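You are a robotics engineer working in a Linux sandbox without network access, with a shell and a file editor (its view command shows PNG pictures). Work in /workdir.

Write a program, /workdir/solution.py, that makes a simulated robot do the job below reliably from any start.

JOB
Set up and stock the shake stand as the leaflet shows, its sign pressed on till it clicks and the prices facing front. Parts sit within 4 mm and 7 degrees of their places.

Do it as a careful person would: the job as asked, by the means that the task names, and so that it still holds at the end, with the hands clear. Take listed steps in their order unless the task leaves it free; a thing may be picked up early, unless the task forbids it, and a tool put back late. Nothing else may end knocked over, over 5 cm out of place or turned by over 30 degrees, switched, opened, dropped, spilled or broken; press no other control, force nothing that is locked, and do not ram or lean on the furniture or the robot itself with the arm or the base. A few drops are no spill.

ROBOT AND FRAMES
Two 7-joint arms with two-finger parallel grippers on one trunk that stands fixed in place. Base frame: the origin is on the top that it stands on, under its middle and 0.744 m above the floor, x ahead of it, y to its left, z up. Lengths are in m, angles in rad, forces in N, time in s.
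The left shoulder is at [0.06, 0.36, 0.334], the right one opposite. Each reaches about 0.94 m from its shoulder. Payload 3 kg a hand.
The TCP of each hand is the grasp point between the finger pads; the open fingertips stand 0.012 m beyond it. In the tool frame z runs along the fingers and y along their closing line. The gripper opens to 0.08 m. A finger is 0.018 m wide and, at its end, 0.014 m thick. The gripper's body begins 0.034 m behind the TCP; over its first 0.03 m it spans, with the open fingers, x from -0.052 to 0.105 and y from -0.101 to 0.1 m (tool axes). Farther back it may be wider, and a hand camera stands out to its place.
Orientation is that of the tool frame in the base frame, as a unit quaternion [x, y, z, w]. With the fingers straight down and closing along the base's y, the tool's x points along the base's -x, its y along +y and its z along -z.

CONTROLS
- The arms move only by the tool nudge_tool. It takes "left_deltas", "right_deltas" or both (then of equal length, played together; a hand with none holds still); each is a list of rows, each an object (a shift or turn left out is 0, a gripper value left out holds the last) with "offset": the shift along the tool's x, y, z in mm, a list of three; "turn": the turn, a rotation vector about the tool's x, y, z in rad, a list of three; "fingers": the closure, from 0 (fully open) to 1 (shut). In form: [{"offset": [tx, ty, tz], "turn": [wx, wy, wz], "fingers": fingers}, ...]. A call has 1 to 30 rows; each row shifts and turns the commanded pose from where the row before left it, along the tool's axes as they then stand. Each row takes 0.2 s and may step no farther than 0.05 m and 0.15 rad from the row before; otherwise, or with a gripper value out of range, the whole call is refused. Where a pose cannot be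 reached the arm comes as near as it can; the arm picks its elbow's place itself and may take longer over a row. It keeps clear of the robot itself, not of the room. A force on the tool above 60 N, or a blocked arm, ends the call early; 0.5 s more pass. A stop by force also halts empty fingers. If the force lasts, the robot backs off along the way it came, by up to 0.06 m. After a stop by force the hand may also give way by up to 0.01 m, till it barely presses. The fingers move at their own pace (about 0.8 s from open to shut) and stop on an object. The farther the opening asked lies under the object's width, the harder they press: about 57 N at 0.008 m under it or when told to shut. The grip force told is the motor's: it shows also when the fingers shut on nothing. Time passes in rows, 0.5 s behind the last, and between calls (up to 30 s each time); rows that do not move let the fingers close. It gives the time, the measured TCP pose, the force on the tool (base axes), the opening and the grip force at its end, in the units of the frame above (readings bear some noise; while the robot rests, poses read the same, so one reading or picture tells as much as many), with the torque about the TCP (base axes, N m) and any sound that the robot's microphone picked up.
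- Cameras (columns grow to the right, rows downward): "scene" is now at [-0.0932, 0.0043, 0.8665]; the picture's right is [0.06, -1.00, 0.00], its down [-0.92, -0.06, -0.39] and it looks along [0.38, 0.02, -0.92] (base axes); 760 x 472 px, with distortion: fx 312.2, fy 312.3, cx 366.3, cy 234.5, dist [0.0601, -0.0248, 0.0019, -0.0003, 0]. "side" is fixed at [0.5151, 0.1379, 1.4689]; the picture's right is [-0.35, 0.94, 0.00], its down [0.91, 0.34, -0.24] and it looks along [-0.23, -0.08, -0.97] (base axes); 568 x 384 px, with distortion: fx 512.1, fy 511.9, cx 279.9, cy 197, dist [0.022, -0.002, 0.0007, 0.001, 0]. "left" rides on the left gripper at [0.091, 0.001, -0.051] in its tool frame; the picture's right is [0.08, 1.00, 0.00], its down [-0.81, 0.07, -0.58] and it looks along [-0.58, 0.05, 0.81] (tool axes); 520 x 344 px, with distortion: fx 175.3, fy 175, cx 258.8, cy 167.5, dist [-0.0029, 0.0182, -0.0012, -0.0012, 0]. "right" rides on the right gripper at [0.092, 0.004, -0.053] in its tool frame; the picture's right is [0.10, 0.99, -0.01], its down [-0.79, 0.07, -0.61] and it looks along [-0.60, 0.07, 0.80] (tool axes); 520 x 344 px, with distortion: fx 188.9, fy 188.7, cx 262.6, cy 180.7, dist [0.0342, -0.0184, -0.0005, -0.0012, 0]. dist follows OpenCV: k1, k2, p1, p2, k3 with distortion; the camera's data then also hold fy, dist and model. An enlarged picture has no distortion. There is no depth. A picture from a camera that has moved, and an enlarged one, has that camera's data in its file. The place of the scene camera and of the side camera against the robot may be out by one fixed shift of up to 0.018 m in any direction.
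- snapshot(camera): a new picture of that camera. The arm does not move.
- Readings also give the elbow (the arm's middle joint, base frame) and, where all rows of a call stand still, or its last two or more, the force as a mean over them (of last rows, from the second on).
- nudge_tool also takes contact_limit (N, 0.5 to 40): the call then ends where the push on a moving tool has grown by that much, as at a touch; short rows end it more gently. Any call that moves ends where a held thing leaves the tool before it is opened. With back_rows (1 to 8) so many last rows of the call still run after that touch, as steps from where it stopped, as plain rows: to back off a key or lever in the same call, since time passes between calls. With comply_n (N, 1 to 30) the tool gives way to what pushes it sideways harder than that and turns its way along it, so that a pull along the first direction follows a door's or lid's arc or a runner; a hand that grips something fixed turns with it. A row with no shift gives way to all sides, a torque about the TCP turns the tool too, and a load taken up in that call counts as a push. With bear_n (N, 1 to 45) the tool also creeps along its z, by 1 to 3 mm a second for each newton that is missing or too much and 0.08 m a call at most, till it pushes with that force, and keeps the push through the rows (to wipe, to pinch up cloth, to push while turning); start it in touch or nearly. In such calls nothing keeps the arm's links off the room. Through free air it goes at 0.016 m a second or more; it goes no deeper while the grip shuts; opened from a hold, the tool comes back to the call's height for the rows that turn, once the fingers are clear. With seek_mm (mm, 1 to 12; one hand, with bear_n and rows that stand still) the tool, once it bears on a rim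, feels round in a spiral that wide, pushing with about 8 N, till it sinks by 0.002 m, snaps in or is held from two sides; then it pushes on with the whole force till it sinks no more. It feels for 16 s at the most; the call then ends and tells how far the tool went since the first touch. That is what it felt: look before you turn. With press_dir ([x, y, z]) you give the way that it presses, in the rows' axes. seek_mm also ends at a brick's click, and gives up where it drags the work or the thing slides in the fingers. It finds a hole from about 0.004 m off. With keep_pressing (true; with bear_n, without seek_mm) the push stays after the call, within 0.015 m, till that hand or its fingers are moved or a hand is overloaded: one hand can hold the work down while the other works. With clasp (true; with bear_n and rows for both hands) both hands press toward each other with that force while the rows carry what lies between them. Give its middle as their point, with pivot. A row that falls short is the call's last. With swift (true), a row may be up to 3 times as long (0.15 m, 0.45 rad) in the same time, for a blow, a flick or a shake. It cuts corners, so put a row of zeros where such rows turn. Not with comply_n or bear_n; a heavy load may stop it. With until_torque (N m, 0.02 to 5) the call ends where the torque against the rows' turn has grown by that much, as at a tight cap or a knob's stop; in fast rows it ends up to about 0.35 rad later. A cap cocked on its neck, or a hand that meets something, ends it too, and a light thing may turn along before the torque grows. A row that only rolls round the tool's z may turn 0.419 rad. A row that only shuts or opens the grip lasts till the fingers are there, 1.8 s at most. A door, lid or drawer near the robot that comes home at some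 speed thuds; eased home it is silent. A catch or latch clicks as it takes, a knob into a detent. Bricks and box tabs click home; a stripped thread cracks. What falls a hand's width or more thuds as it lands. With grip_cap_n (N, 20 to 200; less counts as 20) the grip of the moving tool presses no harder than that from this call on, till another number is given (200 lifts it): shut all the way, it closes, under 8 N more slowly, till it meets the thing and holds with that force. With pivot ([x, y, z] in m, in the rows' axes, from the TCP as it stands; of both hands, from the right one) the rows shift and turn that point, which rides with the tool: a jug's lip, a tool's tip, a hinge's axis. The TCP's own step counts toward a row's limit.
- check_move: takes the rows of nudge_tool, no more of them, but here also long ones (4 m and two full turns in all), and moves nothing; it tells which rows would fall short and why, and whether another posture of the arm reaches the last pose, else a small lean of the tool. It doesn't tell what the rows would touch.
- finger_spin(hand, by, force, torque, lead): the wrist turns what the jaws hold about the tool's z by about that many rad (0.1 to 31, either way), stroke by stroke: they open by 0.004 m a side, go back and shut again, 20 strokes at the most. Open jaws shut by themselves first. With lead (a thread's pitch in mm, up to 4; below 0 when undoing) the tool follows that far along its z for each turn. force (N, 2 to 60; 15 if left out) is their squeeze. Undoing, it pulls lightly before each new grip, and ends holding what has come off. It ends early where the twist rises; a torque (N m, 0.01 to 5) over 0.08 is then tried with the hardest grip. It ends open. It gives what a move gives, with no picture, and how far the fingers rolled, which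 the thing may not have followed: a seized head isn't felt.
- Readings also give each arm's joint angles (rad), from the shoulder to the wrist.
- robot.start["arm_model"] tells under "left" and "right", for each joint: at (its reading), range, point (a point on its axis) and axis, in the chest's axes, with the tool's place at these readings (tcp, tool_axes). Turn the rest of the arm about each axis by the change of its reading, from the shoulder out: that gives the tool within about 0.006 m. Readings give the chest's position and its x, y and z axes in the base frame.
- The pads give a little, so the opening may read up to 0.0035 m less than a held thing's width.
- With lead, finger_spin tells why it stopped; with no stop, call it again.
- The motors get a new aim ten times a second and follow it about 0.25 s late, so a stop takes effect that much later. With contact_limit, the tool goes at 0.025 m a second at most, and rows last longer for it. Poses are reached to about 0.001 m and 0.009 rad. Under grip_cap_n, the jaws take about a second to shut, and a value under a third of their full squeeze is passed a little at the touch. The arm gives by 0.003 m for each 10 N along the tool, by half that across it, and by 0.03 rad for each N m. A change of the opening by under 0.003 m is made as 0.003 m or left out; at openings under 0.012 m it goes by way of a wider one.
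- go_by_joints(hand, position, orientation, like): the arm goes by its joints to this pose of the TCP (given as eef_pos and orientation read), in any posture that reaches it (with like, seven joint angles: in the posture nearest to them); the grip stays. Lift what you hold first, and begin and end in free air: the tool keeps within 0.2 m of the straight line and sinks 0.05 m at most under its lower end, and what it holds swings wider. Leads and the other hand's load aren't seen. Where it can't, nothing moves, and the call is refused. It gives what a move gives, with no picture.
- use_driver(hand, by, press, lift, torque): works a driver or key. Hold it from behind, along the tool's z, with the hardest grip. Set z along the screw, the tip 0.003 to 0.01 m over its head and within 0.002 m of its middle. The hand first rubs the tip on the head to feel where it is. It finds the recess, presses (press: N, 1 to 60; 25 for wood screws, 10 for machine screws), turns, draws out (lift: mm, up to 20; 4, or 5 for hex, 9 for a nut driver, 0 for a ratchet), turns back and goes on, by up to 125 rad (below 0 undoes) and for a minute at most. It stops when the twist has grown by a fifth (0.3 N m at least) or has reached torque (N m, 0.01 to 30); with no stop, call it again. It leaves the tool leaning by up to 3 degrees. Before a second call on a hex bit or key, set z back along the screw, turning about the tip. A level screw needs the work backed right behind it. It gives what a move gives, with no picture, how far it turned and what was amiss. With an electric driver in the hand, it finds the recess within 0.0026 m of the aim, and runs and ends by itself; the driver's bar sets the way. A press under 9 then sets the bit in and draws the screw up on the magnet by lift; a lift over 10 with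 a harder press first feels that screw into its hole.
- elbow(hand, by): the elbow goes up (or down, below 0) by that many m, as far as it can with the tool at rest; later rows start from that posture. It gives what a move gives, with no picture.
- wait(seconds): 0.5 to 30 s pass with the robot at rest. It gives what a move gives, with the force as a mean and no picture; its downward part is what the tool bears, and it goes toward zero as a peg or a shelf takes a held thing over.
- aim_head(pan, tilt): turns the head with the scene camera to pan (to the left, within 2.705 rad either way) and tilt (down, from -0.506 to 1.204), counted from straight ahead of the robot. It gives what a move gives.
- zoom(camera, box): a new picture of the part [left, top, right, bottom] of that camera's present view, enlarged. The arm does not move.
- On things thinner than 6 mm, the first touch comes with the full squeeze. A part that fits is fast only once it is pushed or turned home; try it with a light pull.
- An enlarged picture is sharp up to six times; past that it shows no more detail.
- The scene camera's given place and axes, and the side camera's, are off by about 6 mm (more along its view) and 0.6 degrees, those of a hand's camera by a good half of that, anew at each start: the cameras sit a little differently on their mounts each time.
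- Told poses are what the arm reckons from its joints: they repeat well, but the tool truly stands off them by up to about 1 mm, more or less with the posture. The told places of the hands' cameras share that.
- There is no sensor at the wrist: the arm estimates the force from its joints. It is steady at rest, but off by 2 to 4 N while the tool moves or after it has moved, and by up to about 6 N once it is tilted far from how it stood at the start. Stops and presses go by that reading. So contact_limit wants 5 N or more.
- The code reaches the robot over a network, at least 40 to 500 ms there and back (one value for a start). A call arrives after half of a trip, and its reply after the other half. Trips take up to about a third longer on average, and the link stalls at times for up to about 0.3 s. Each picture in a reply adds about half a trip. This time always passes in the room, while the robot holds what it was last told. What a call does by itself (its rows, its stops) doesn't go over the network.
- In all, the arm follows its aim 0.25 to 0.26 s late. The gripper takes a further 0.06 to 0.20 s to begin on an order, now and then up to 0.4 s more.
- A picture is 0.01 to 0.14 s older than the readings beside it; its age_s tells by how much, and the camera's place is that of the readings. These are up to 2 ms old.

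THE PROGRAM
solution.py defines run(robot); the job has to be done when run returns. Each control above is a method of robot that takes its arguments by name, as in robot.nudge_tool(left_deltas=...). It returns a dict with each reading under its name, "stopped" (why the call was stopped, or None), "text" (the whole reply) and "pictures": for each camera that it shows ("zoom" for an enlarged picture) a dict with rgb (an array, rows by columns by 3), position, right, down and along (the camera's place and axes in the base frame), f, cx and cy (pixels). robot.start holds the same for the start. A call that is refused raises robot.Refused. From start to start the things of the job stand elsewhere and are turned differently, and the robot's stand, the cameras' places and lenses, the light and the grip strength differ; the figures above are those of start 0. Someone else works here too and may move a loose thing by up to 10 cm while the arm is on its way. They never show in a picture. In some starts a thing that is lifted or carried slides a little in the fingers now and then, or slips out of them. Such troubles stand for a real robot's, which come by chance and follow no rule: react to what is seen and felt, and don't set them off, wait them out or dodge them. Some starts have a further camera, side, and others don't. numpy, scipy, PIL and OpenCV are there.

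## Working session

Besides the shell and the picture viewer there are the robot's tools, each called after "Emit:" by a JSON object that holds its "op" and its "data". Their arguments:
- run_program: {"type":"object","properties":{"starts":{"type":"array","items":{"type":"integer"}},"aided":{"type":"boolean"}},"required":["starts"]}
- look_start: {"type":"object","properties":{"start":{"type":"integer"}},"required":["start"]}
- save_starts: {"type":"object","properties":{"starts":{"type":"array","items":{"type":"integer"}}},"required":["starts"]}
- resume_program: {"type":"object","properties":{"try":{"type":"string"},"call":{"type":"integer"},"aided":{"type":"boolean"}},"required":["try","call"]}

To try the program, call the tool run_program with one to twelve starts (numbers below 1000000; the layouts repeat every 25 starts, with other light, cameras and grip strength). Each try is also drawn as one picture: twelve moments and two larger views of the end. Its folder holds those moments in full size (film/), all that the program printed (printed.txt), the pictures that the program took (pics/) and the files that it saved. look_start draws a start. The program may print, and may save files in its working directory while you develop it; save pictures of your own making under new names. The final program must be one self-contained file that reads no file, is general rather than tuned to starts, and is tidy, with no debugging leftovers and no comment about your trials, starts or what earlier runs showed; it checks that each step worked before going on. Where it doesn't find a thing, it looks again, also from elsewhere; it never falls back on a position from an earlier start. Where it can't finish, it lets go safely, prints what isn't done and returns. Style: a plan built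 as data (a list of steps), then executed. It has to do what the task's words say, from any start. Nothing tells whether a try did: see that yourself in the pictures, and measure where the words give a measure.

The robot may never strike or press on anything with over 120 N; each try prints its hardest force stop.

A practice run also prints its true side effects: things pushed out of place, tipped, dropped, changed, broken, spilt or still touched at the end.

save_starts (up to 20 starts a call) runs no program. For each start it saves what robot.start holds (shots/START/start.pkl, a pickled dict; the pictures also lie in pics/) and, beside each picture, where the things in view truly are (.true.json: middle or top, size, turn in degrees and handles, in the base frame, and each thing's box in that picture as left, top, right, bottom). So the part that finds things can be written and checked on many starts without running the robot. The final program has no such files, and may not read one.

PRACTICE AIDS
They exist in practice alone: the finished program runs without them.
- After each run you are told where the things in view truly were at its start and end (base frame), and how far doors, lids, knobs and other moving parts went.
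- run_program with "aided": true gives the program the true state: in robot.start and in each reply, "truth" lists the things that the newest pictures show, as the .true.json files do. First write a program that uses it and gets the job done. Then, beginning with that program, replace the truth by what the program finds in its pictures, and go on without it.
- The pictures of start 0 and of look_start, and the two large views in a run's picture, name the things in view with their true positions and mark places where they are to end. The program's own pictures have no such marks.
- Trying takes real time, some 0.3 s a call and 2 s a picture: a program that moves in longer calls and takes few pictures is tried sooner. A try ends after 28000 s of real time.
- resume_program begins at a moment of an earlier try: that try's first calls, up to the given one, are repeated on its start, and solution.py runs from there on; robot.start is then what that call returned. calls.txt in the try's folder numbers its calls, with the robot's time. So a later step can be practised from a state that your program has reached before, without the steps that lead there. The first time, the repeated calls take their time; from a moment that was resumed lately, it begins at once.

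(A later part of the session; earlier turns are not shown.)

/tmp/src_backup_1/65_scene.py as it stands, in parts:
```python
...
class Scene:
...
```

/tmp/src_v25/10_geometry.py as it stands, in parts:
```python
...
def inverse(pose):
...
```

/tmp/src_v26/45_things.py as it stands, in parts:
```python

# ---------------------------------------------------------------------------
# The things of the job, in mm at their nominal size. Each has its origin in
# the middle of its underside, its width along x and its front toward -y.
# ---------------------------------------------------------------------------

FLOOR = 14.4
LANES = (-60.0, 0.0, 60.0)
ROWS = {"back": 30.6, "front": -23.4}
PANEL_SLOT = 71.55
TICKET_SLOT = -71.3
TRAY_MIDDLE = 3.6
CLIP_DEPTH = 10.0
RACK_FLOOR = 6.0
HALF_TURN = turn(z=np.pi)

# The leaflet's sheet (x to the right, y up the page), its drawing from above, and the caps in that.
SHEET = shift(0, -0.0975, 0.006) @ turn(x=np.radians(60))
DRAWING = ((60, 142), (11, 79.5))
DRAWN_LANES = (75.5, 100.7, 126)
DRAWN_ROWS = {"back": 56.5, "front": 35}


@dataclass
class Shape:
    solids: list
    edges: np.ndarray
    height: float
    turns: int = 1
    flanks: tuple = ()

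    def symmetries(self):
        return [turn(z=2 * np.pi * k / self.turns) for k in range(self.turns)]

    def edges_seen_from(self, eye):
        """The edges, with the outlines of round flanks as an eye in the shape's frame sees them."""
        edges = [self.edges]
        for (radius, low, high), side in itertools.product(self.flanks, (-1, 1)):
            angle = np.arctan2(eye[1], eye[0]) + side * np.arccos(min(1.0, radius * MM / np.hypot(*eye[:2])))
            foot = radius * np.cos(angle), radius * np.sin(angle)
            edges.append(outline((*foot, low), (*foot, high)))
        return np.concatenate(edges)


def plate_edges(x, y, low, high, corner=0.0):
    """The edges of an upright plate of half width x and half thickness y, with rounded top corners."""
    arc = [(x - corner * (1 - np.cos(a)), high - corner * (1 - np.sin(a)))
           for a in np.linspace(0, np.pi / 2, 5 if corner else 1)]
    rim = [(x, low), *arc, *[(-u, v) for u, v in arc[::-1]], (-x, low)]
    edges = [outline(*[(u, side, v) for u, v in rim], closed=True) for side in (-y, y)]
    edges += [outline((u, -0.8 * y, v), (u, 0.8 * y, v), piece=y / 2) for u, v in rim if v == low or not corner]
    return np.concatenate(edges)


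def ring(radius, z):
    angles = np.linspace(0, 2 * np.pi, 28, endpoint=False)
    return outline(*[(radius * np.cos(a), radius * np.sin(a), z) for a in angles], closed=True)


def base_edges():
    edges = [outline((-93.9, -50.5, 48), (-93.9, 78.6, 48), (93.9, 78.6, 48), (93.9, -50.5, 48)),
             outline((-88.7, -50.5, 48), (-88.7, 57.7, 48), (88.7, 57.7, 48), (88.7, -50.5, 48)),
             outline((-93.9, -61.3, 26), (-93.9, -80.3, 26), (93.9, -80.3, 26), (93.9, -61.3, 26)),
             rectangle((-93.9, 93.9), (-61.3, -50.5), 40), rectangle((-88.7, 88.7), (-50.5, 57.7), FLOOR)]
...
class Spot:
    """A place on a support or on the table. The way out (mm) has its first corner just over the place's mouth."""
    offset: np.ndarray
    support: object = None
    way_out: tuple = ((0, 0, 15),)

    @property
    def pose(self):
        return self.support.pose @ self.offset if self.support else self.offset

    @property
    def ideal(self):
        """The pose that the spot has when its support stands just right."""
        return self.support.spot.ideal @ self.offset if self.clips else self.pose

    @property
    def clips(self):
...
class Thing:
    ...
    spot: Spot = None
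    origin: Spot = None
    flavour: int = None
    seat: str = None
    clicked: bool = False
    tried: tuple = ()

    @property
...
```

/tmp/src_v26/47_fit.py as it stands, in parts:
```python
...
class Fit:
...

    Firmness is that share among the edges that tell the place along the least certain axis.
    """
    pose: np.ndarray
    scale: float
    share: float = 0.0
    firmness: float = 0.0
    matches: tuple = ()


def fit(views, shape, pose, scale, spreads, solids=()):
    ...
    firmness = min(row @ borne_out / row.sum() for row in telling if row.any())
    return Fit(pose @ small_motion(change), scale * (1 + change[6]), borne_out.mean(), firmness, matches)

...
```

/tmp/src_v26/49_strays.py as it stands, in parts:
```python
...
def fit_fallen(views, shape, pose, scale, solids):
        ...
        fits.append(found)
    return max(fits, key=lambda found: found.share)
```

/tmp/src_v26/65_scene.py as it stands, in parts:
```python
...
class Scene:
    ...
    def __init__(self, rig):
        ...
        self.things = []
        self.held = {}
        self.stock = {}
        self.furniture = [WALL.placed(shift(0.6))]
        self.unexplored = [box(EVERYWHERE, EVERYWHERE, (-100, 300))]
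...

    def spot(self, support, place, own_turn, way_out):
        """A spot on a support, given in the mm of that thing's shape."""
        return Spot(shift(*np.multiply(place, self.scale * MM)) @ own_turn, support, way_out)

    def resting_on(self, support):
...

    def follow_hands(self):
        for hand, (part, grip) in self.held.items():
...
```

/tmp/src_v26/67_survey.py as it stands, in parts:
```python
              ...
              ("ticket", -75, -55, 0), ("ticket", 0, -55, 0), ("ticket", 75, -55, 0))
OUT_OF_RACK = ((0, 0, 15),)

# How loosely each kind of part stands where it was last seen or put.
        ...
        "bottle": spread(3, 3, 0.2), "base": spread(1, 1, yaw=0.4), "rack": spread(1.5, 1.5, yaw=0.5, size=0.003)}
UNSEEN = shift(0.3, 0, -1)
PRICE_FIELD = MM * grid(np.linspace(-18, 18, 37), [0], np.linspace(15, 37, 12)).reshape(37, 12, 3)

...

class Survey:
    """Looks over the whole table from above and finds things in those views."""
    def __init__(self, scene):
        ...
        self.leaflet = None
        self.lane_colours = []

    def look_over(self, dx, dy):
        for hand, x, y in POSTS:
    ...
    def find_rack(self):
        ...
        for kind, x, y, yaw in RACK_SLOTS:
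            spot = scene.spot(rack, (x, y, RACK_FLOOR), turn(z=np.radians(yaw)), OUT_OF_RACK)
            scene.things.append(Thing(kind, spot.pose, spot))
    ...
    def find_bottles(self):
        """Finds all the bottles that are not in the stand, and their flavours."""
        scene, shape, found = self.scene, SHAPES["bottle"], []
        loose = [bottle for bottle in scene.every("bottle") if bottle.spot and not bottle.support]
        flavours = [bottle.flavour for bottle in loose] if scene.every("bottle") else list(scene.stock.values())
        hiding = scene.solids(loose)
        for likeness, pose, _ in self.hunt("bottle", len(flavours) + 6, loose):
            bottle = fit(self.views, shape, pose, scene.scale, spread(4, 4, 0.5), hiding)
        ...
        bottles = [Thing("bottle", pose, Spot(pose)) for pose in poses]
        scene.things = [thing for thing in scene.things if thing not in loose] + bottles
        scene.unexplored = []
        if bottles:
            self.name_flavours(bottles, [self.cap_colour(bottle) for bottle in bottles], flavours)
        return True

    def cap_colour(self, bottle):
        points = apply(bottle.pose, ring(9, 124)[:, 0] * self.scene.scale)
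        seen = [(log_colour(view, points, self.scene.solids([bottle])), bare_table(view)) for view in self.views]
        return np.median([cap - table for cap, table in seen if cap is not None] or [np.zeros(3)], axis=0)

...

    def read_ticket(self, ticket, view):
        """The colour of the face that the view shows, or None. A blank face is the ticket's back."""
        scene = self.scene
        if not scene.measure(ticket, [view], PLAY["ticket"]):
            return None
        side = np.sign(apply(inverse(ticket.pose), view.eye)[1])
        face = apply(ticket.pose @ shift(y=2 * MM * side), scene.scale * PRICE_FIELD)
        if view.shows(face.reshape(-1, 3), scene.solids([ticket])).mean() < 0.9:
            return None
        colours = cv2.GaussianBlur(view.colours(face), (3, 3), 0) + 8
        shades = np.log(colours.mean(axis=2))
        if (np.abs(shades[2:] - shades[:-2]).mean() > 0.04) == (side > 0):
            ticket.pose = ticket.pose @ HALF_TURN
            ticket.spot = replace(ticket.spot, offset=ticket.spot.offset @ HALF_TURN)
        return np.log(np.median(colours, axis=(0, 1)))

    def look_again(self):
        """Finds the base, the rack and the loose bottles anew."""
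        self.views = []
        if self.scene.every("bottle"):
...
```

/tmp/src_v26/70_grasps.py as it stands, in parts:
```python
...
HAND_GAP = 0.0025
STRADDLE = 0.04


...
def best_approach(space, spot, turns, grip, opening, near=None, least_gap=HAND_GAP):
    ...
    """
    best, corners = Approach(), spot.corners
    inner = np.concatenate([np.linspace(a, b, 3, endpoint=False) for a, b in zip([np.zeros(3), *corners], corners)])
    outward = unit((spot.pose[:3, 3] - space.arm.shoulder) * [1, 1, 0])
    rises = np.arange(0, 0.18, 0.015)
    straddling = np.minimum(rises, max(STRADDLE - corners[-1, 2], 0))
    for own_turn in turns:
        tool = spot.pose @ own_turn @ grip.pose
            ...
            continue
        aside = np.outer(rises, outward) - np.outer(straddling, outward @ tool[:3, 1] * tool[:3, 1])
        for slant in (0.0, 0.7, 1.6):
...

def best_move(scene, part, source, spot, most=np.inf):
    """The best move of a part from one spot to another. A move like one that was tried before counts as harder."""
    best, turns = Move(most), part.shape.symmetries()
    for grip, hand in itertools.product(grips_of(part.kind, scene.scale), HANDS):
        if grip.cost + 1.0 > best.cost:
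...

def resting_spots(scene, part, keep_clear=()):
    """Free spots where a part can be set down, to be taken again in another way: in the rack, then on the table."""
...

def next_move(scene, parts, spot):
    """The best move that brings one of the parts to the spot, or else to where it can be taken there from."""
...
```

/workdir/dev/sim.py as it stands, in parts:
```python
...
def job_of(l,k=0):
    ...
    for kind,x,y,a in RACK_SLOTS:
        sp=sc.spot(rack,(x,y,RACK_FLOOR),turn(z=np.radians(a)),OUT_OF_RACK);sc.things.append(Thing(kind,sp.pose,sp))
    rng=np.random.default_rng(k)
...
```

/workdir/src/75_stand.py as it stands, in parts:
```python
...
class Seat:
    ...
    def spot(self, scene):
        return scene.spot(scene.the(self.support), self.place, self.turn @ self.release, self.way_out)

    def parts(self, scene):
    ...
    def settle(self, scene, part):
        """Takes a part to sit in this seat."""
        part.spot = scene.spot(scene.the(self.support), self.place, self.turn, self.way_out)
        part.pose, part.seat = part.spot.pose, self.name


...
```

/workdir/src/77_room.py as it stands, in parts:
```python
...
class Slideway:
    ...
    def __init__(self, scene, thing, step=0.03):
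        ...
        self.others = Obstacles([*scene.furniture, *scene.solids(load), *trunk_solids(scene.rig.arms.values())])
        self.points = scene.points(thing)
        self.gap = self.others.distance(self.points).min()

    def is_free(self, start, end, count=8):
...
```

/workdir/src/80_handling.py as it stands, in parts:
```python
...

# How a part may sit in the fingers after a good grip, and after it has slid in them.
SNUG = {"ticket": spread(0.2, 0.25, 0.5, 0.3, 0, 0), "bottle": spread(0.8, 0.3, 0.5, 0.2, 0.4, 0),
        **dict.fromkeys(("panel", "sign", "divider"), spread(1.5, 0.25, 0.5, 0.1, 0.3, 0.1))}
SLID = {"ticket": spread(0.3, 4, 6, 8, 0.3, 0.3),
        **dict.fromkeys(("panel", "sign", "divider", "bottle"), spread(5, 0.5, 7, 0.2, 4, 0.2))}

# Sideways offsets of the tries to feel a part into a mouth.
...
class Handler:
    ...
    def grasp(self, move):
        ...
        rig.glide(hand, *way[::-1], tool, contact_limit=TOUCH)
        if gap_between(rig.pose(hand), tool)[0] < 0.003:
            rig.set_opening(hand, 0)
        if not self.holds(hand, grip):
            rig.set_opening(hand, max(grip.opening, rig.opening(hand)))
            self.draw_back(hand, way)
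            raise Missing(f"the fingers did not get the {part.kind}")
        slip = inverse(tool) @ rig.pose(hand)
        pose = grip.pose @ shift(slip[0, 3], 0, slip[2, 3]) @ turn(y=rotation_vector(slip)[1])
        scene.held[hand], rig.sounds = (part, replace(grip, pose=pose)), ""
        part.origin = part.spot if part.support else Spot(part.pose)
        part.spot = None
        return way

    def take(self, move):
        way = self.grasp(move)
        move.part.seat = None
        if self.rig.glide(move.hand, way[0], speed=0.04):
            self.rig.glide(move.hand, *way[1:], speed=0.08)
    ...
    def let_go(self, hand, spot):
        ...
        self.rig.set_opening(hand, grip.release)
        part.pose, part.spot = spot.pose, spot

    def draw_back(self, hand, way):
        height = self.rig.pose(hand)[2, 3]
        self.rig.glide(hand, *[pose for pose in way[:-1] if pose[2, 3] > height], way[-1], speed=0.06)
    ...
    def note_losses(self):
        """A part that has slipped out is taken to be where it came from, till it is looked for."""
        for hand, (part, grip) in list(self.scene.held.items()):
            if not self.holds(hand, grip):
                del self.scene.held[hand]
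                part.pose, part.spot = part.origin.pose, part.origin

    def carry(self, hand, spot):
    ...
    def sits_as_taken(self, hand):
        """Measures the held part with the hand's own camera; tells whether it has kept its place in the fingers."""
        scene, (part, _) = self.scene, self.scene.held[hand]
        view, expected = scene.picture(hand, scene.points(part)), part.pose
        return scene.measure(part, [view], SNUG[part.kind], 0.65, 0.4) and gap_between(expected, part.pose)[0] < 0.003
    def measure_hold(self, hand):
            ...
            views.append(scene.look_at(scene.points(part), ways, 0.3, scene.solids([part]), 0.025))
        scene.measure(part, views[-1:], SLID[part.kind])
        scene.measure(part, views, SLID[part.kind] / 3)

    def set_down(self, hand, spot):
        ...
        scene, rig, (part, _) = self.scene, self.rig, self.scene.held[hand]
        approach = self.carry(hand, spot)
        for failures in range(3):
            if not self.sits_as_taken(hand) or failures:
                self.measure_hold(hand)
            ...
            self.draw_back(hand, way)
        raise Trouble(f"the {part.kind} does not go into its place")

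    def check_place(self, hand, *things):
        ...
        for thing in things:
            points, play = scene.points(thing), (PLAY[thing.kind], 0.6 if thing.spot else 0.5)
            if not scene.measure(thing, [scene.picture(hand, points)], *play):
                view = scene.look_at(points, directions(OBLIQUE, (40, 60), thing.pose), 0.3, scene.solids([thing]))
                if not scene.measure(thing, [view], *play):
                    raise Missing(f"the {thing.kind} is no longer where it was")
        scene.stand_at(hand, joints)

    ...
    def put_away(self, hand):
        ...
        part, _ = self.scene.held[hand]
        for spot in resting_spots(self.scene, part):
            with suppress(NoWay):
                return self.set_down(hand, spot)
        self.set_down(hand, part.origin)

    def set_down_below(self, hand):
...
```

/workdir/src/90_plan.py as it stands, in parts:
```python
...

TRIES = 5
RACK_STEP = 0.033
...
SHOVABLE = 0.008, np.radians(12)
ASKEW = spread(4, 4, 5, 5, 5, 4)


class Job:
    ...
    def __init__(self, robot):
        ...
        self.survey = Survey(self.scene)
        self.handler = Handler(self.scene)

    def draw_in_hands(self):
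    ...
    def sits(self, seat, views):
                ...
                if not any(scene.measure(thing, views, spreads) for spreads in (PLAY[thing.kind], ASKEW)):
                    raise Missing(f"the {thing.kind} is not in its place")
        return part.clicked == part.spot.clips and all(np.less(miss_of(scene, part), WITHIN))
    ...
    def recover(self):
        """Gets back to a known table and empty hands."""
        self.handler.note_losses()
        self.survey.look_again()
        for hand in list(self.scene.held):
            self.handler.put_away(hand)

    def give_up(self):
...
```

```bash
cd /workdir; cat > /tmp/e1.py <<'EOF'
exec(open('/workdir/dev/ed.py').read())
edit('45_things.py',
('''    """A place on a support or on the table. The way out (mm) has its first corner just over the place's mouth."""
    offset: np.ndarray
    support: object = None
    way_out: tuple = ((0, 0, 15),)
''','''    """A place on a support or on the table. The way out (mm) has its first corner just over the place's mouth.

    Where a part lies as it fell, no way out is given.
    """
    offset: np.ndarray
    support: object = None
    way_out: tuple = ((0, 0, 15),)
    seat: str = None
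'''),
('''    @property
    def corners(self):
        return apply(turn(z=yaw_of(self.support.pose) if self.support else 0), self.way_out) * MM
''','''    @property
    def askew(self):
        return not self.way_out or self.offset[2, 2] < 0.9

    def corners(self, tool):
        """The way out in the room. If none is given, it leads as nearly up as fingers can go that straddle a part."""
        if not self.way_out:
            return 0.025 * unit([UP - tool[2, 1] * tool[:3, 1] - tool[2, 1] ** 2 * tool[:3, 2]])
        return apply(turn(z=yaw_of(self.support.pose) if self.support else 0), self.way_out) * MM
'''),
('''    origin: Spot = None
    flavour: int = None
    seat: str = None
    clicked: bool = False
''','''    origin: Spot = None
    goal: Spot = None
    flavour: int = None
    clicked: bool = False
    fallen: bool = False
'''),
('''    @property
    def stack(self):''','''    @property
    def seat(self):
        return self.spot and self.spot.seat

    @property
    def askew(self):
        return bool(self.spot) and self.spot.askew

    @property
    def stack(self):'''))
edit('75_stand.py',
('''        return scene.spot(scene.the(self.support), self.place, self.turn @ self.release, self.way_out)
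''','''        return scene.spot(scene.the(self.support), self.place, self.turn @ self.release, self.way_out, self.name)
'''),
('''        part.spot = scene.spot(scene.the(self.support), self.place, self.turn, self.way_out)
        part.pose, part.seat = part.spot.pose, self.name
''','''        part.spot = scene.spot(scene.the(self.support), self.place, self.turn, self.way_out, self.name)
        part.pose = part.spot.pose
'''))
edit('65_scene.py',
('''        self.held = {}
''','''        self.held = {}
        self.lost = []
'''),
('''    def spot(self, support, place, own_turn, way_out):
        """A spot on a support, given in the mm of that thing's shape."""
        return Spot(shift(*np.multiply(place, self.scale * MM)) @ own_turn, support, way_out)
''','''    def spot(self, support, place, own_turn, *more):
        """A spot on a support, given in the mm of that thing's shape."""
        return Spot(shift(*np.multiply(place, self.scale * MM)) @ own_turn, support, *more)
'''),
('''    def follow_hands(self):''','''    def lose(self, thing):
        """Till a part is found again, it is thought far below its last place. One that bears another stays."""
        if thing.kind not in ("base", "rack") and not self.resting_on(thing):
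            thing.origin = thing.spot or thing.origin
            thing.pose, thing.spot = shift(z=-1) @ thing.pose, None
            self.lost.append(thing)

    def follow_hands(self):'''))
edit('67_survey.py',
('''OUT_OF_RACK = ((0, 0, 15),)
''',''),
('''turn(z=np.radians(yaw)), OUT_OF_RACK)''','''turn(z=np.radians(yaw)))'''),
('''UNSEEN = shift''','''ASKEW = spread(4, 4, 5, 5, 5, 4)
UNSEEN = shift'''),
('''        self.lane_colours = []
''','''        self.lane_colours = []
        self.cap_colours = {}
'''),
('''        """Finds all the bottles that are not in the stand, and their flavours."""
        scene, shape, found = self.scene, SHAPES["bottle"], []
        loose = [bottle for bottle in scene.every("bottle") if bottle.spot and not bottle.support]
        flavours = [bottle.flavour for bottle in loose] if scene.every("bottle") else list(scene.stock.values())
        hiding = scene.solids(loose)
        for likeness, pose, _ in self.hunt("bottle", len(flavours) + 6, loose):''',
'''        """Finds all the bottles, and their flavours."""
        scene, shape, found = self.scene, SHAPES["bottle"], []
        flavours, hiding = list(scene.stock.values()), scene.solids()
        for likeness, pose, _ in self.hunt("bottle", len(flavours) + 6):'''),
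('''        scene.things = [thing for thing in scene.things if thing not in loose] + bottles
        scene.unexplored = []
        if bottles:
            self.name_flavours(bottles, [self.cap_colour(bottle) for bottle in bottles], flavours)
        return True

    def cap_colour(self, bottle):
        points = apply(bottle.pose, ring(9, 124)[:, 0] * self.scene.scale)
        seen = [(log_colour(view, points, self.scene.solids([bottle])), bare_table(view)) for view in self.views]
''','''        scene.things, scene.unexplored = scene.things + bottles, []
        colours = [self.cap_colour(pose, CAP_TOP) for pose in poses]
        self.name_flavours(bottles, colours, flavours)
        self.cap_colours = {bottle.flavour: colour for bottle, colour in zip(bottles, colours)}
        return True

    def cap_colour(self, pose, points):
        """The colour, against the table's, of points on the cap of a bottle at that pose."""
        scene = self.scene
        points, solids = apply(pose, scene.scale * points), scene.solids() + Thing("bottle", pose).solids(scene.scale)
        seen = [(log_colour(view, points, solids), bare_table(view)) for view in self.views]
'''),
('''PRICE_FIELD = MM''','''CAP_TOP, CAP_FLANK = ring(9, 124)[:, 0], ring(17, 116)[:, 0]
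PRICE_FIELD = MM'''),
('''class Survey:''','''def print_on(face):
    """How sharply the shade changes from place to place on a ticket's face."""
    shades = np.log(face.mean(axis=2))
    return np.abs(shades[2:] - shades[:-2])


def turn_frame(part, own_turn):
    """Takes a part to stand another way round on its spot."""
    part.pose, part.spot = part.pose @ own_turn, replace(part.spot, offset=part.spot.offset @ own_turn)


class Survey:'''))
s=open('src/67_survey.py').read()
s=s[:s.index('    def read_ticket(self')]+'''    def read_ticket(self, ticket, view):
        """The colour of the face that the view shows, or None. A blank face is the ticket's back."""
        if (face := self.face_of(ticket, view)) is None:
            return None
        if (print_on(face).mean() > 0.04) == (apply(inverse(ticket.pose), view.eye)[1] > 0):
            turn_frame(ticket, HALF_TURN)
        return np.log(np.median(face, axis=(0, 1)))

    def face_of(self, ticket, view):
        """A small picture of that face of a ticket which the view shows, or None."""
        scene = self.scene
        if not scene.measure(ticket, [view], PLAY["ticket"]):
            return None
        side = np.sign(apply(inverse(ticket.pose), view.eye)[1])
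        points = apply(ticket.pose @ shift(y=2 * MM * side), scene.scale * PRICE_FIELD)
        if view.shows(points.reshape(-1, 3), scene.solids([ticket])).mean() < 0.9:
            return None
        return cv2.GaussianBlur(view.colours(points), (3, 3), 0) + 8
'''
open('src/67_survey.py','w').write(s)

open('src/68_search.py','w').write('''

# ---------------------------------------------------------------------------
# Finding things again that have fallen or been moved
# ---------------------------------------------------------------------------

# The logarithms of the parts' red, green and blue against the table's; bottles and tickets also have their flavour's.
PAINTS = {"panel": [(-0.2, -0.2, -0.12), (-0.7, -0.7, -0.62)], "sign": [(-0.25, 0.05, -0.7)], "ticket": [],
          "divider": [(0.31, 0.36, 0.39), (-0.13, -0.15, -0.17)], "bottle": [(0.26, 0.31, 0.34)]}
TABLE_TOP = box((140, 600), (-420, 550), (-50, 10))


def merit_of(found):
    """How well the pictures bear out a fit; one that they show little of counts less."""
    return (found.share + found.firmness) / 2 * min(found.shown / 0.25, 1)


class Search:
    """Looks for what is no longer where it was."""

    def __init__(self, survey):
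        self.survey, self.scene = survey, survey.scene

    def look_again(self):
        """Finds the base, the rack, the loose parts and all that is lost anew."""
        scene, survey = self.scene, self.survey
        survey.views = []
        if not scene.every("bottle"):
            return
        for kind in ("base", "rack"):
            survey.seek(f"the {kind}", survey.find_support, scene.the(kind))
        for part in scene.things:
            loose = part.kind == "bottle" and part.spot and not part.support
            if part.askew or (loose and not scene.measure(part, survey.views, PLAY["bottle"], 0.62, 0.45)):
                scene.lose(part)
        while scene.lost:
            survey.seek(f"the {scene.lost[0].kind}", self.find, scene.lost[0])

    def find(self, part):
        """Looks closely at each place where a lost part may be, till it is found."""
        scene, survey, last = self.scene, self.survey, part.pose[:3, 3] * [1, 1, 0]
        guesses = [spot.pose for spot in (part.origin, part.goal) if spot]
        if part.kind == "bottle":
            guesses += [pose for _, pose, _ in survey.hunt("bottle", 3)]
        fits = self.fits(part, survey.views, last, 0.6 if part.kind == "bottle" else 0.35, guesses)
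        guesses = [found.pose for found in fits[:3]] + guesses[:2]
        places = [(pose @ shift(z=part.shape.height * scene.scale * MM / 2))[:3, 3] for pose in guesses] + [last]
        while places:
            if self.examine(part, places[0], guesses):
                return True
            places = [place for place in places if np.linalg.norm((place - places[0])[:2]) > 0.06]
        return False

    def fits(self, part, views, near, reach, guesses):
        """Fits of a lost part to the views, at the guessed poses and wherever its paint shows; best first."""
        scene, paints = self.scene, PAINTS[part.kind]
        if part.flavour is not None:
            paints = paints + [depth * self.survey.cap_colours[part.flavour] for depth in (1, 1.5)]
        supports = scene.the("rack"), scene.the("base")
        backdrops = [[TABLE_TOP], *[support.solids(scene.scale) for support in supports]]
        clues = [Clues(view, paints, backdrops, scene.solids([*supports, *scene.lost]) + scene.furniture)
                 for view in views]
        poses = [pose for _, pose in hunt_fallen(clues, part.shape, scene.scale, scene.table, near, reach, 3)]
        poses += [pose for pose in guesses if np.linalg.norm(pose[:2, 3] - near[:2]) < reach]
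        fits = [fit_fallen(views, part.shape, pose, scene.scale, scene.solids()) for pose in poses]
        return sorted(fits, key=merit_of, reverse=True)

    def examine(self, part, place, guesses):
        """Looks for a lost part about a place, from three sides; tells whether it is there."""
        scene, views = self.scene, []
        points = place + grid(*[np.linspace(-1, 1, 3) * (0.09 if part.kind == "ticket" else 0.13)] * 2, [0])
        for azimuth in (0, 120, 240):
            ways = directions((azimuth, azimuth - 30, azimuth + 30), (50, 68))
            with suppress(NoWay):
                hand = scene.look_at(place + 0.3 * (points - place), ways, 0.3, scene.solids()).camera
                views.append(scene.picture(hand, points, 0))
        for found in self.fits(part, views, place, 0.12, guesses)[:1] if len(views) > 1 else ():
            if part.kind == "bottle":
                part = self.lost_bottle_at(found.pose)
            spot = self.spot_at(part, found.pose)
            if merit_of(found) > (0.55 if spot.support else 0.75):
                scene.lost.remove(part)
                part.pose, part.spot = spot.pose, spot
                part.fallen |= spot.askew
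                return True
        return False

    def lost_bottle_at(self, pose):
        colour = self.survey.cap_colour(pose, CAP_TOP if pose[2, 2] > 0.7 else CAP_FLANK)
        bottles = [part for part in self.scene.lost if part.kind == "bottle"]
        return bottles[likest([colour], [self.survey.cap_colours[bottle.flavour] for bottle in bottles])[0]]

    def spot_at(self, part, pose):
        """The spot of a part found at a pose. It may have dropped into the place that it came from or went to."""
        scene = self.scene
        points = np.concatenate([solid.points() for solid in part.solids(scene.scale, pose)])
        for spot in (spot for spot in (part.origin, part.goal) if spot and spot.support and not spot.askew):
            if Obstacles(part.solids(scene.scale, spot.pose)).distance(points).max() < 0.005 + 0.03 * points[:, 2].max():
                return spot
        if part.kind == "bottle":
            if pose[2, 2] > 0.99 and abs(pose[2, 3] - scene.table) < 0.005:
                return Spot(shift(*pose[:2, 3], scene.table))
            pose = pose @ turn(z=np.arctan2(pose[2, 1], pose[2, 0]))
        return Spot(pose, way_out=None)

    def orient(self, ticket):
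        """Turns the frame of a ticket that stands again, so that its name is over its price and both on its front."""
        scene = self.scene
        for _ in range(2):
            ways = directions((-90, -65, -115), (35, 50, 62), ticket.pose)
            face = self.survey.face_of(ticket, scene.look_at(scene.points(ticket), ways, 0.22, scene.solids([ticket])))
            if face is None:
                break
            price, name = print_on(face)[8:-8, 1:6].mean(), print_on(face)[:, 8:].mean()
            if price > 0.06:
                if name < 0.16 * price:
                    turn_frame(ticket, upended(ticket.shape, scene.scale, 2))
                return
            turn_frame(ticket, HALF_TURN)
        scene.lose(ticket)
        raise Missing("cannot read the ticket that fell")
''')
edit('47_fit.py',
('''    Firmness is that share among the edges that tell the place along the least certain axis.
''','''    Firmness is that share among the edges that tell the place along the least certain axis.
    Shown is the share of all its edges that nothing hides.
'''),
('''    firmness: float = 0.0
''','''    firmness: float = 0.0
    shown: float = 0.0
'''),
('''    return Fit(pose @ small_motion(change), scale * (1 + change[6]), borne_out.mean(), firmness, matches)''',
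'''    shown = len(borne_out) / len(views) / len(shape.edges_seen_from(np.ones(3)))
    return Fit(pose @ small_motion(change), scale * (1 + change[6]), borne_out.mean(), firmness, shown, matches)'''))
edit('49_strays.py',('''    return max(fits, key=lambda found: found.share)''','''    return max(fits, key=lambda found: found.share + 0.02 * found.pose[2, 2])'''))

s=open('src/70_grasps.py').read()
a=s.index('@dataclass\nclass Grip');b=s.index('@dataclass\nclass Approach')
s=s[:a]+'''@dataclass
class Grip:
    """The tool's pose in the part's frame, the width that it holds, and the openings to take and to let go.

    Before they shut, the fingers may feel their way on, down to what the part lies on.
    """
    pose: np.ndarray
    width: float
    opening: float
    release: float
    cost: float
    feel: float = 0.0


# The turns (degrees) of a hand that comes from above, for fingers that close on a part's faces, ends, or top and foot.
FACES = ((0, 0, 0), (0, 0, 180))
ENDS = ((0, 0, 90), (0, 0, -90))
TOP_AND_FOOT = ((90, 0, 0), (-90, 0, 0))


@dataclass(frozen=True)
class Hold:
    """A family of grips, in mm and degrees.

    It has the width held, the spare opening to take and to let go, the pads' depths under the top and their places
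    on it, and the hand's turns and its tilts about the closing line. Where a thickness is given, only the fingertips
    hold the part's edges, and they do not reach past its far face.
    """
    kind: str
    width: float
    spare: tuple
    depths: tuple
    xs: tuple = (0,)
    ys: tuple = (0,)
    turns: tuple = FACES[:1]
    tilts: range = range(-50, 51, 10)
    cost_of_offset: float = 0.0
    thickness: float = 0.0


HOLDS = (Hold("base", 5.2, (17, 17), (18,), (-91.3, 91.3), (0, -30, 30), ENDS, range(-40, 41, 20)),
         Hold("base", 21, (17, 17), (18,), (0, -35, 35, -70, 70), (68.2,), FACES, range(-40, 41, 20)),
         Hold("panel", 3, (20, 24), (22, 13), (0, -25, 25, -60, 60), cost_of_offset=1 / 30),
         Hold("sign", 4, (20, 24), (22, 13), (0, -25, 25, -50, 50, -75, 75), cost_of_offset=1 / 30),
         Hold("divider", 3, (17, 11), (22, 13), (0, -20, 20, -40, 40), cost_of_offset=1 / 80),
         Hold("ticket", 46, (10, 4), (13, 6), turns=ENDS, tilts=range(-70, 71, 5)),
         Hold("bottle", 34, (22, 8), (7,)))

# Holds from all sides, for a part that has fallen.
COARSE, FINE = range(-180, 180, 15), range(-180, 180, 5)
ODD_HOLDS = (Hold("panel", 3, (22, 24), (18, 75, 132), (0, -70, 70), tilts=COARSE),
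             Hold("sign", 4, (22, 24), (13, 27), (0, -40, 40, -76, 76), tilts=COARSE),
             Hold("sign", 10, (22, 24), (50,), (0, -40, 40, -76, 76), tilts=COARSE),
             Hold("sign", 58, (14, 14), (29,), (0, -30, 30, -70, 70), (0,), TOP_AND_FOOT[:1], FINE[::2], thickness=4),
             Hold("divider", 3, (22, 18), (13, 29, 45), (0, -45, 45), tilts=COARSE),
             Hold("divider", 58, (14, 14), (29,), (0, -18, 18, -36, 36), (0,), TOP_AND_FOOT[:1], FINE[::2], thickness=3),
             Hold("ticket", 4, (22, 14), (11, 21, 31), (0, -12, 12), (0,), FACES, COARSE),
             Hold("ticket", 46, (10, 6), (7, 14, 21, 28, 35), turns=ENDS, tilts=FINE, thickness=4),
             Hold("ticket", 42, (10, 6), (21,), (0, -15, 15), (0,), TOP_AND_FOOT, FINE, thickness=4),
             Hold("bottle", 50, (16, 14), (48, 62, 76, 100), tilts=FINE),
             Hold("bottle", 34, (22, 14), (7,), tilts=COARSE))


def tool_on(hold, about, tilt):
    """The tool's pose about the place that its pads hold."""
    pose = turn(*np.radians(about)) @ FINGERS_DOWN @ turn(y=np.radians(tilt))
    if not hold.thickness:
        return pose @ shift(z=-0.007 if hold.width > 40 else -0.003)
    slope, facing = pose[1, 0] * np.sign(pose[1, 2]), max(abs(pose[1, 2]), 0.1)
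    edge = 9 * np.clip(1.6 * slope, -1, 1)
    back = 12 + ((9 - abs(edge)) * abs(slope) + HOVER / MM - hold.thickness / 2) / facing
    return pose @ shift(-edge * MM, 0, -back * MM)


@cache
def grips_of(kind, scale, holds=HOLDS):
    """The ways to hold a part, best first. A fallen part is best held about its middle."""
    own, grips = Obstacles(Thing(kind, np.eye(4)).solids(scale)), []
    for hold in (hold for hold in holds if hold.kind == kind):
        openings = (hold.width * scale + np.array([0, *hold.spare])) * MM
        for depth, x, y, about, tilt in itertools.product(hold.depths, hold.xs, hold.ys, hold.turns, hold.tilts):
            place = (np.array([x, y, SHAPES[kind].height]) * scale - depth * UP) * MM
            pose = shift(*place) @ tool_on(hold, about, tilt)
            if hold in HOLDS:
                cost = (tilt / 45) ** 2 + abs(x) * hold.cost_of_offset + (hold.depths[0] - depth) / 10
            else:
                cost = np.hypot(x, SHAPES[kind].height / 2 - depth) / (25 if hold.width > 30 else 80)
            if hold.thickness:
                cost += 1.5 * pose[1, 0] ** 2 if abs(pose[1, 2]) > 0.62 else np.inf
            if cost < np.inf and (own.distance(apply(pose, HAND_BALLS[:, :3])) - HAND_BALLS[:, 3]).min() > HAND_GAP:
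                grips.append(Grip(pose, *openings, cost, 2 * HOVER * bool(hold.thickness)))
    return sorted(grips, key=lambda grip: grip.cost)


'''+s[b:]
a=s.index('def resting_spots');b=s.index('def next_move')
s=s[:a]+'''def free_spots(scene, part, spots):
    others = Obstacles(scene.solids([part, scene.the("rack")]))
    return [spot for spot in spots if others.distance(scene.points(Thing(part.kind, spot.pose))).min() > 0.008]


def rack_spots(scene, part, quarters=0):
    """The free places in the rack's slots for a part that is upended by so many quarter turns."""
    slots = [(x, y, yaw) for kind, x, y, yaw in RACK_SLOTS if kind == part.kind]
    if part.kind == "ticket":
        slots = [(x, y, yaw) for x, y in [(-66, SIGN_SLOT), (0, SIGN_SLOT), (66, SIGN_SLOT)] for yaw in (0, 180)]
    elif part.kind == "divider":
        slots += [(x, RACK_SLOTS[0][2], 0) for x in (-25, 25)]
    elif part.kind == "sign" and quarters:
        slots += [(x, SIGN_SLOT, 0) for x in (-55, 55)]
    rise = abs(quarters) * scene.scale * (part.shape.solids[0].half[0] - part.shape.height * MM / 2)
    return free_spots(scene, part, [
        scene.spot(scene.the("rack"), (x, y, RACK_FLOOR),
                   turn(z=np.radians(yaw)) @ shift(z=rise) @ upended(part.shape, scene.scale, quarters))
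        for x, y, yaw in slots])


def free_places(scene, part, need, keep_clear=()):
    """Places on the table with so much room about them: the roomiest and the nearest to a part first."""
    places = grid(np.linspace(0.16, 0.54, 20), np.linspace(-0.38, 0.3, 35), [scene.table])
    room = np.minimum.reduce([Obstacles(scene.furniture + scene.solids([part])).distance(places),
                              scene.rig.trunk.distance(places) - 0.05,
                              *[Obstacles(keep_clear).distance(places + z * UP) + 0.02 for z in (0, 0.06, 0.12)]])
    while room.max() > need:
        place = places[np.argmax(np.minimum(room, 0.11) - 0.05 * np.linalg.norm(places - part.pose[:3, 3], axis=1))]
        room[np.linalg.norm(places - place, axis=1) < 0.12] = 0
        yield place


def resting_spots(scene, part, keep_clear=()):
    """Free spots where a part can be stood, to be taken again in another way: in the rack, then on the table."""
    turns = {"bottle": 1, "ticket": 4}.get(part.kind, 0)
    return rack_spots(scene, part) + [Spot(shift(*place) @ turn(z=quarters * np.pi / 2))
                                      for place in free_places(scene, part, 0.065, keep_clear) for quarters in range(turns)]


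def righting_spots(scene, part):
    """Free spots for a fallen part, by stages: upright, on end, and flat just over the table."""
    shape, scale = part.shape, scene.scale
    length, thickness = scale * shape.solids[0].half[:2]
    flat = shift(z=thickness + 0.002) @ turn(x=np.pi / 2) @ shift(z=-scale * shape.height * MM / 2)
    return [resting_spots(scene, part), rack_spots(scene, part, 1) + rack_spots(scene, part, -1),
            [Spot(shift(*place) @ turn(z=quarters * np.pi / 2) @ flat @ face)
             for place in itertools.islice(free_places(scene, part, max(length + 0.01, 0.07)), 3)
             for quarters in range(4) for face in (np.eye(4), HALF_TURN)[:2 // min(shape.turns, 2)]]]


def righting_move(scene, part, source, stages, most):
    """The first of the fewest moves, each of less than that cost, that stand a fallen part up by way of the stages."""
    turns = part.shape.symmetries()
    ways = [(grip, hand) for grip, hand in itertools.product(grips_of(part.kind, scene.scale, ODD_HOLDS), HANDS)
            if best_approach(working_space(scene, hand, part, grip), source, turns, grip, grip.opening).cost < most]
    for stage, spots in enumerate(stages):
        moves = (best_move(scene, part, source, spot, most, ways) for spot in spots)
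        for _, move in good_first(((move.cost, move) for move in moves if move), 0.6 * most):
            if not stage or righting_move(scene, part, move.spot, stages[:stage], most):
                return move
    return Move()


'''+s[b:]
open('src/70_grasps.py','w').write(s)
edit('70_grasps.py',
('''STRADDLE = 0.04
''','''HOVER = 0.005
STRADDLE = 0.04
'''),
('''    best, corners = Approach(), spot.corners
    inner = np.concatenate([np.linspace(a, b, 3, endpoint=False) for a, b in zip([np.zeros(3), *corners], corners)])
    outward = unit((spot.pose[:3, 3] - space.arm.shoulder) * [1, 1, 0])
    rises = np.arange(0, 0.18, 0.015)
    straddling = np.minimum(rises, max(STRADDLE - corners[-1, 2], 0))
''','''    best, rises = Approach(), np.arange(0, 0.18, 0.015)
    outward = unit((spot.pose[:3, 3] - space.arm.shoulder) * [1, 1, 0])
'''),
('''        aside = np.outer(rises''','''        corners = spot.corners(tool)
        inner = np.concatenate([np.linspace(a, b, 3, endpoint=False) for a, b in zip([np.zeros(3), *corners], corners)])
        straddling = np.minimum(rises, max(STRADDLE - corners[-1, 2], 0))
        aside = np.outer(rises'''),
('''def best_move(scene, part, source, spot, most=np.inf):
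    """The best move of a part from one spot to another. A move like one that was tried before counts as harder."""
    best, turns = Move(most), part.shape.symmetries()
    for grip, hand in itertools.product(grips_of(part.kind, scene.scale), HANDS):''',
'''def best_move(scene, part, source, spot, most=np.inf, ways=None):
    """The best move of a part from one spot to another. A move like one that was tried before counts as harder."""
    best, turns = Move(most), part.shape.symmetries()
    for grip, hand in itertools.product(grips_of(part.kind, scene.scale), HANDS) if ways is None else ways:'''))

edit('80_handling.py',
('''SLID = {"ticket": spread(0.3, 4, 6, 8, 0.3, 0.3),
        **dict.fromkeys(("panel", "sign", "divider", "bottle"), spread(5, 0.5, 7, 0.2, 4, 0.2))}
''','''
# Along the tool's axes: how it may sit after it has slid in them, and when only the fingertips hold its edges.
SLID = spread(5, 0.4, 7, 0.25, 6, 0.25)
PINCHED = spread(3, 0.6, 3, 2, 7, 0.5)
'''),
('''# How a part may sit in the fingers after a good grip, and after it has slid in them.''','''# How a part may sit in the fingers after a good grip.'''),
('''        if gap_between(rig.pose(hand), tool)[0] < 0.003:
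            rig.set_opening(hand, 0)
''','''        if gap_between(rig.pose(hand), tool)[0] < 0.003:
            if grip.feel:
                beyond = grip.feel * np.sign(tool[:3, 2] @ part.pose[:3, 1]) * part.pose[:3, 1]
                rig.glide(hand, shift(*beyond) @ tool, contact_limit=0.75 * TOUCH, speed=0.008)
            rig.set_opening(hand, 0)
'''),
('''            self.draw_back(hand, way)
            raise Missing(f"the fingers did not get''','''            self.draw_back(hand, way)
            scene.lose(part)
            raise Missing(f"the fingers did not get'''),
('''        part.origin = part.spot if part.support else Spot(part.pose)
        part.spot = None
''','''        part.origin, part.spot = part.spot if part.support else as_it_stands(part), None
'''),
('''        move.part.seat = None
''','''        move.part.clicked = False
'''),
('''        """A part that has slipped out is taken to be where it came from, till it is looked for."""
        for hand''','''        self.scene.follow_hands()
        for hand'''),
('''                part.pose, part.spot = part.origin.pose, part.origin
''','''                self.scene.lose(part)
'''),
('''        scene, (part, _) = self.scene, self.scene.held[hand]
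        views = [scene.picture(hand, scene.points(part), 0.025)]''','''        scene, (part, grip) = self.scene, self.scene.held[hand]
        play = (PINCHED if grip.feel else SLID)[:6].reshape(2, 3)
        spreads = np.append(np.sqrt(play ** 2 @ grip.pose[:3, :3].T ** 2), 0)
        views = [scene.picture(hand, scene.points(part), 0.025)]'''),
('''        scene.measure(part, views[-1:], SLID[part.kind])
        scene.measure(part, views, SLID[part.kind] / 3)
''','''        scene.measure(part, views[-1:], spreads)
        scene.measure(part, views, spreads / 3)
'''),
('''        approach = self.carry(hand, spot)
        for failures in range(3):
            if not self.sits_as_taken(hand) or failures:''','''        part.goal = spot
        approach = self.carry(hand, spot)
        for failures in range(3):
            if failures or part.origin.askew or not self.sits_as_taken(hand):'''),
('''        raise Trouble(f"the {part.kind} does not go into its place")''','''        raise NoWay(f"the {part.kind} does not go into its place")'''),
('''            points, play = scene.points(thing), (PLAY[thing.kind], 0.6 if thing.spot else 0.5)
''','''            points = scene.points(thing)
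            play = ASKEW / 3 if thing.askew else PLAY[thing.kind], 0.6 if thing.spot else 0.5
'''),
('''                if not scene.measure(thing, [view], *play):
                    raise''','''                if not scene.measure(thing, [view], *play):
                    scene.lose(thing)
                    raise'''),
('''        for spot in resting_spots(self.scene, part):
            with suppress(NoWay):
                return self.set_down(hand, spot)
        self.set_down(hand, part.origin)
''','''        upright, *others = righting_spots(self.scene, part)
        for spot in itertools.chain(upright, [part.origin], *others):
            with suppress(NoWay):
                return self.set_down(hand, spot)
        raise NoWay(f"there is no place to set the {part.kind} down")
'''),
('''        part.pose, part.spot = spot.pose, spot
''','''        part.pose, part.spot = spot.pose, spot
        if spot.askew:
            self.scene.lose(part)
'''))
edit('90_plan.py',
('TRIES = 5','TRIES = 7'),
('''ASKEW = spread(4, 4, 5, 5, 5, 4)
''',''),
('''        self.handler = Handler(self.scene)
''','''        self.search = Search(self.survey)
        self.handler = Handler(self.scene)
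'''),
('''                    raise Missing(f"the {thing.kind} is not in its place")''','''                    scene.lose(thing)
                    raise Missing(f"the {thing.kind} is not in its place")'''),
('''        self.survey.look_again()
        for hand in list(self.scene.held):
            self.handler.put_away(hand)
''','''        self.search.look_again()
        for hand in list(self.scene.held):
            self.handler.put_away(hand)
        self.search.find_lost()
        for part in self.scene.things:
            if part.fallen:
                self.stand_up(part)

    def stand_up(self, part):
        """Stands a fallen part upright again, in as many moves as that takes."""
        scene = self.scene
        for _ in range(7):
            if part.kind == "ticket" and not part.askew:
                self.search.orient(part)
            if not part.askew:
                part.fallen = False
                return
            moves = (righting_move(scene, part, part.spot, righting_spots(scene, part), most) for most in (7, 14, 40))
            if not (move := next(filter(None, moves), None)):
                raise NoWay(f"no hand can pick up the {part.kind} that fell")
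            self.handler.bring(move)
            self.search.find_lost()
'''),
('''        """Gets back to a known table and empty hands."""''','''        """Gets back to a known table, empty hands and parts that stand upright."""'''))
edit('68_search.py',
('''                scene.lose(part)
        while scene.lost:
            survey.seek(f"the {scene.lost[0].kind}", self.find, scene.lost[0])
''','''                scene.lose(part)
        self.find_lost()

    def find_lost(self):
        """Finds all that is lost. A part that was laid down is first looked for where it was let go."""
        while self.scene.lost:
            part = self.scene.lost[0]
            if not (part.origin.askew and self.examine(part, self.middle(part, part.origin.pose), [part.origin.pose])):
                self.survey.seek(f"the {part.kind}", self.find, part)
        self.survey.views = []

    def middle(self, part, pose):
        return apply(pose, part.shape.height / 2 * self.scene.scale * MM * UP)
'''),
('''        places = [(pose @ shift(z=part.shape.height * scene.scale * MM / 2))[:3, 3] for pose in guesses] + [last]
''','''        places = [self.middle(part, pose) for pose in guesses] + [last]
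'''),
('''        scene, survey, last = self.scene, self.survey, part.pose[:3, 3] * [1, 1, 0]''','''        survey, last = self.survey, part.pose[:3, 3] * [1, 1, 0]'''))
EOF
python /tmp/e1.py && grep -n "OUT_OF_RACK\|\.corners\b" src/*.py dev/sim.py dev/hooks.py dev/ld.py; sed -i 's/,OUT_OF_RACK)/)/' dev/sim.py; sed -n 1,27p dev/ld.py; cat dev/t37.py
```

```text
src/70_grasps.py:129:        corners = spot.corners(tool)
dev/sim.py:10:        sp=sc.spot(rack,(x,y,RACK_FLOOR),turn(z=np.radians(a)),OUT_OF_RACK);sc.things.append(Thing(kind,sp.pose,sp))
exec(open('/workdir/dev/off.py').read())
from PIL import Image
from mont import mont
def rnd(a,k=1): return np.round(np.asarray(a,float),k).tolist()
def last(): return sorted(glob.glob('/workdir/runs/*'))[-1]
def ldv(run,n):
    if isinstance(run,int): run=glob.glob('/workdir/runs/%03d_*'%run)[0]
    d=pickle.load(open('%s/p%03d.pkl'%(run,n),'rb'));v=View.__new__(View);v.__dict__.update(d['view'])
    v.covers=[Solid(**s) for s in v.covers];v.image=v.rgb.astype(np.float32);v.d=d;v.things=[Thing(**t) for t in d['things']]
    return v
def draw(v,items,k=2,solids=(),gain=None):
    a=v.rgb*(gain or 230/np.percentile(v.rgb,99));im=cv2.resize(np.clip(a,0,255).astype(np.uint8),None,fx=k,fy=k,interpolation=cv2.INTER_CUBIC)
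    for shape,pose,s in items:
        P=moved(pose,s,np.zeros(7));e=apply(P,shape.edges_seen_from(apply(np.linalg.inv(P),v.eye)))
        ok=v.shows(e.mean(1),[x.placed(pose,s) for x in shape.solids]+list(solids),0.0003)
        for (p,q),o in zip((v.project(e)+0.5)*k-0.5,ok):
            if o: m=p+(q-p)*0.5;cv2.line(im,tuple((p*16).astype(int).tolist()),tuple((m*16).astype(int).tolist()),(255,0,0),1,cv2.LINE_AA,4)
    cv2.putText(im,str(v.__dict__.get('n','')),(3,14),0,0.5,(0,255,255))
    return Image.fromarray(im)
def recal(V,P0,s):
    M=[]
    for v in V:
        f=Fit(P0,s)
        for sp in(spread(7,7,yaw=3,size=0.05),spread(2,2,0,.4,.4,1,0.015)): f=fit([v],SHAPES['base'],f.pose,f.scale,sp)
        M+=f.matches
    return calibrate(M,P0,s,{h:np.eye(4) for h in HANDS})
def rundir(run,start): return '/workdir/runs/%03d_start%d'%(run,start)
exec(open('/workdir/dev/drops.py').read())
def rgb(L,a,b): g=L-(a-b)/3;return np.array([g+a,g,g-b])
PAINTS={'sign':[rgb(-.3,-.3,.75)],'divider':[rgb(.35,-.05,-.03)],'bottle':[rgb(.3,-.05,-.03)],'ticket':[]}
D=with_truth(drops());ims=[];caps={}
for i,d in enumerate(D):
    if d['kind'] not in sys.argv[1:]: continue
    V=[ldv(d['run'],n) for n in d['views']];v=V[0];s=v.d['scale']
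    if d['run'] not in caps:
        L=eval([l for l in open(d['run']+'/log.txt') if 'name_flavours' in l][0].split('->')[1].replace(') (','),('));caps[d['run']]={f:np.array(c) for f,_,c in L}
    paints=PAINTS[d['kind']]+([caps[d['run']][d['flavour']]] if d['flavour'] is not None else [])
    sol=lambda f:[x for t in v.things if f(t.kind) for x in t.solids(s)]
    t=time.time()
    C=[Clues(x,paints,[[box((140,600),(-420,550),(-50,10))],sol(lambda k:k=='rack'),sol(lambda k:k=='base')],sol(lambda k:k not in('rack','base'))) for x in V]
    R=hunt_fallen(C,SHAPES[d['kind']],s,v.d['table'],d['at'],0.35,3);h=SHAPES[d['kind']].height*s*MM/2
    F=[fit_fallen(V,SHAPES[d['kind']],p,s,sol(lambda k:True)) for a,p in R];R=[((a,f.share,f.firmness),f.pose) for (a,p),f in zip(R,F)];R.sort(key=lambda r:-r[0][1]-0.3*r[0][0])
    print(i,d['kind'][0],d['true'][2],round(np.linalg.norm(np.subtract(d['true'][0],d['at'])[:2])*1000),['%.2f/%.2f/%.2f e%.0f t%.0f'%(*a,np.linalg.norm((p@shift(z=h))[:3,3]-d['true'][0])/MM,np.degrees(np.arccos(p[2,2]))) for a,p in R],'%.0fs'%(time.time()-t),flush=True)
    v.n=i;a=draw(v,[(SHAPES[d['kind']],p,s) for _,p in R[:1]],1);b=Image.fromarray(np.uint8(128+127*C[0].paint))
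    ims+=[a.resize((390,258)),b.resize((390,258))]
mont(ims[:20],'/tmp/m.png',4)
```

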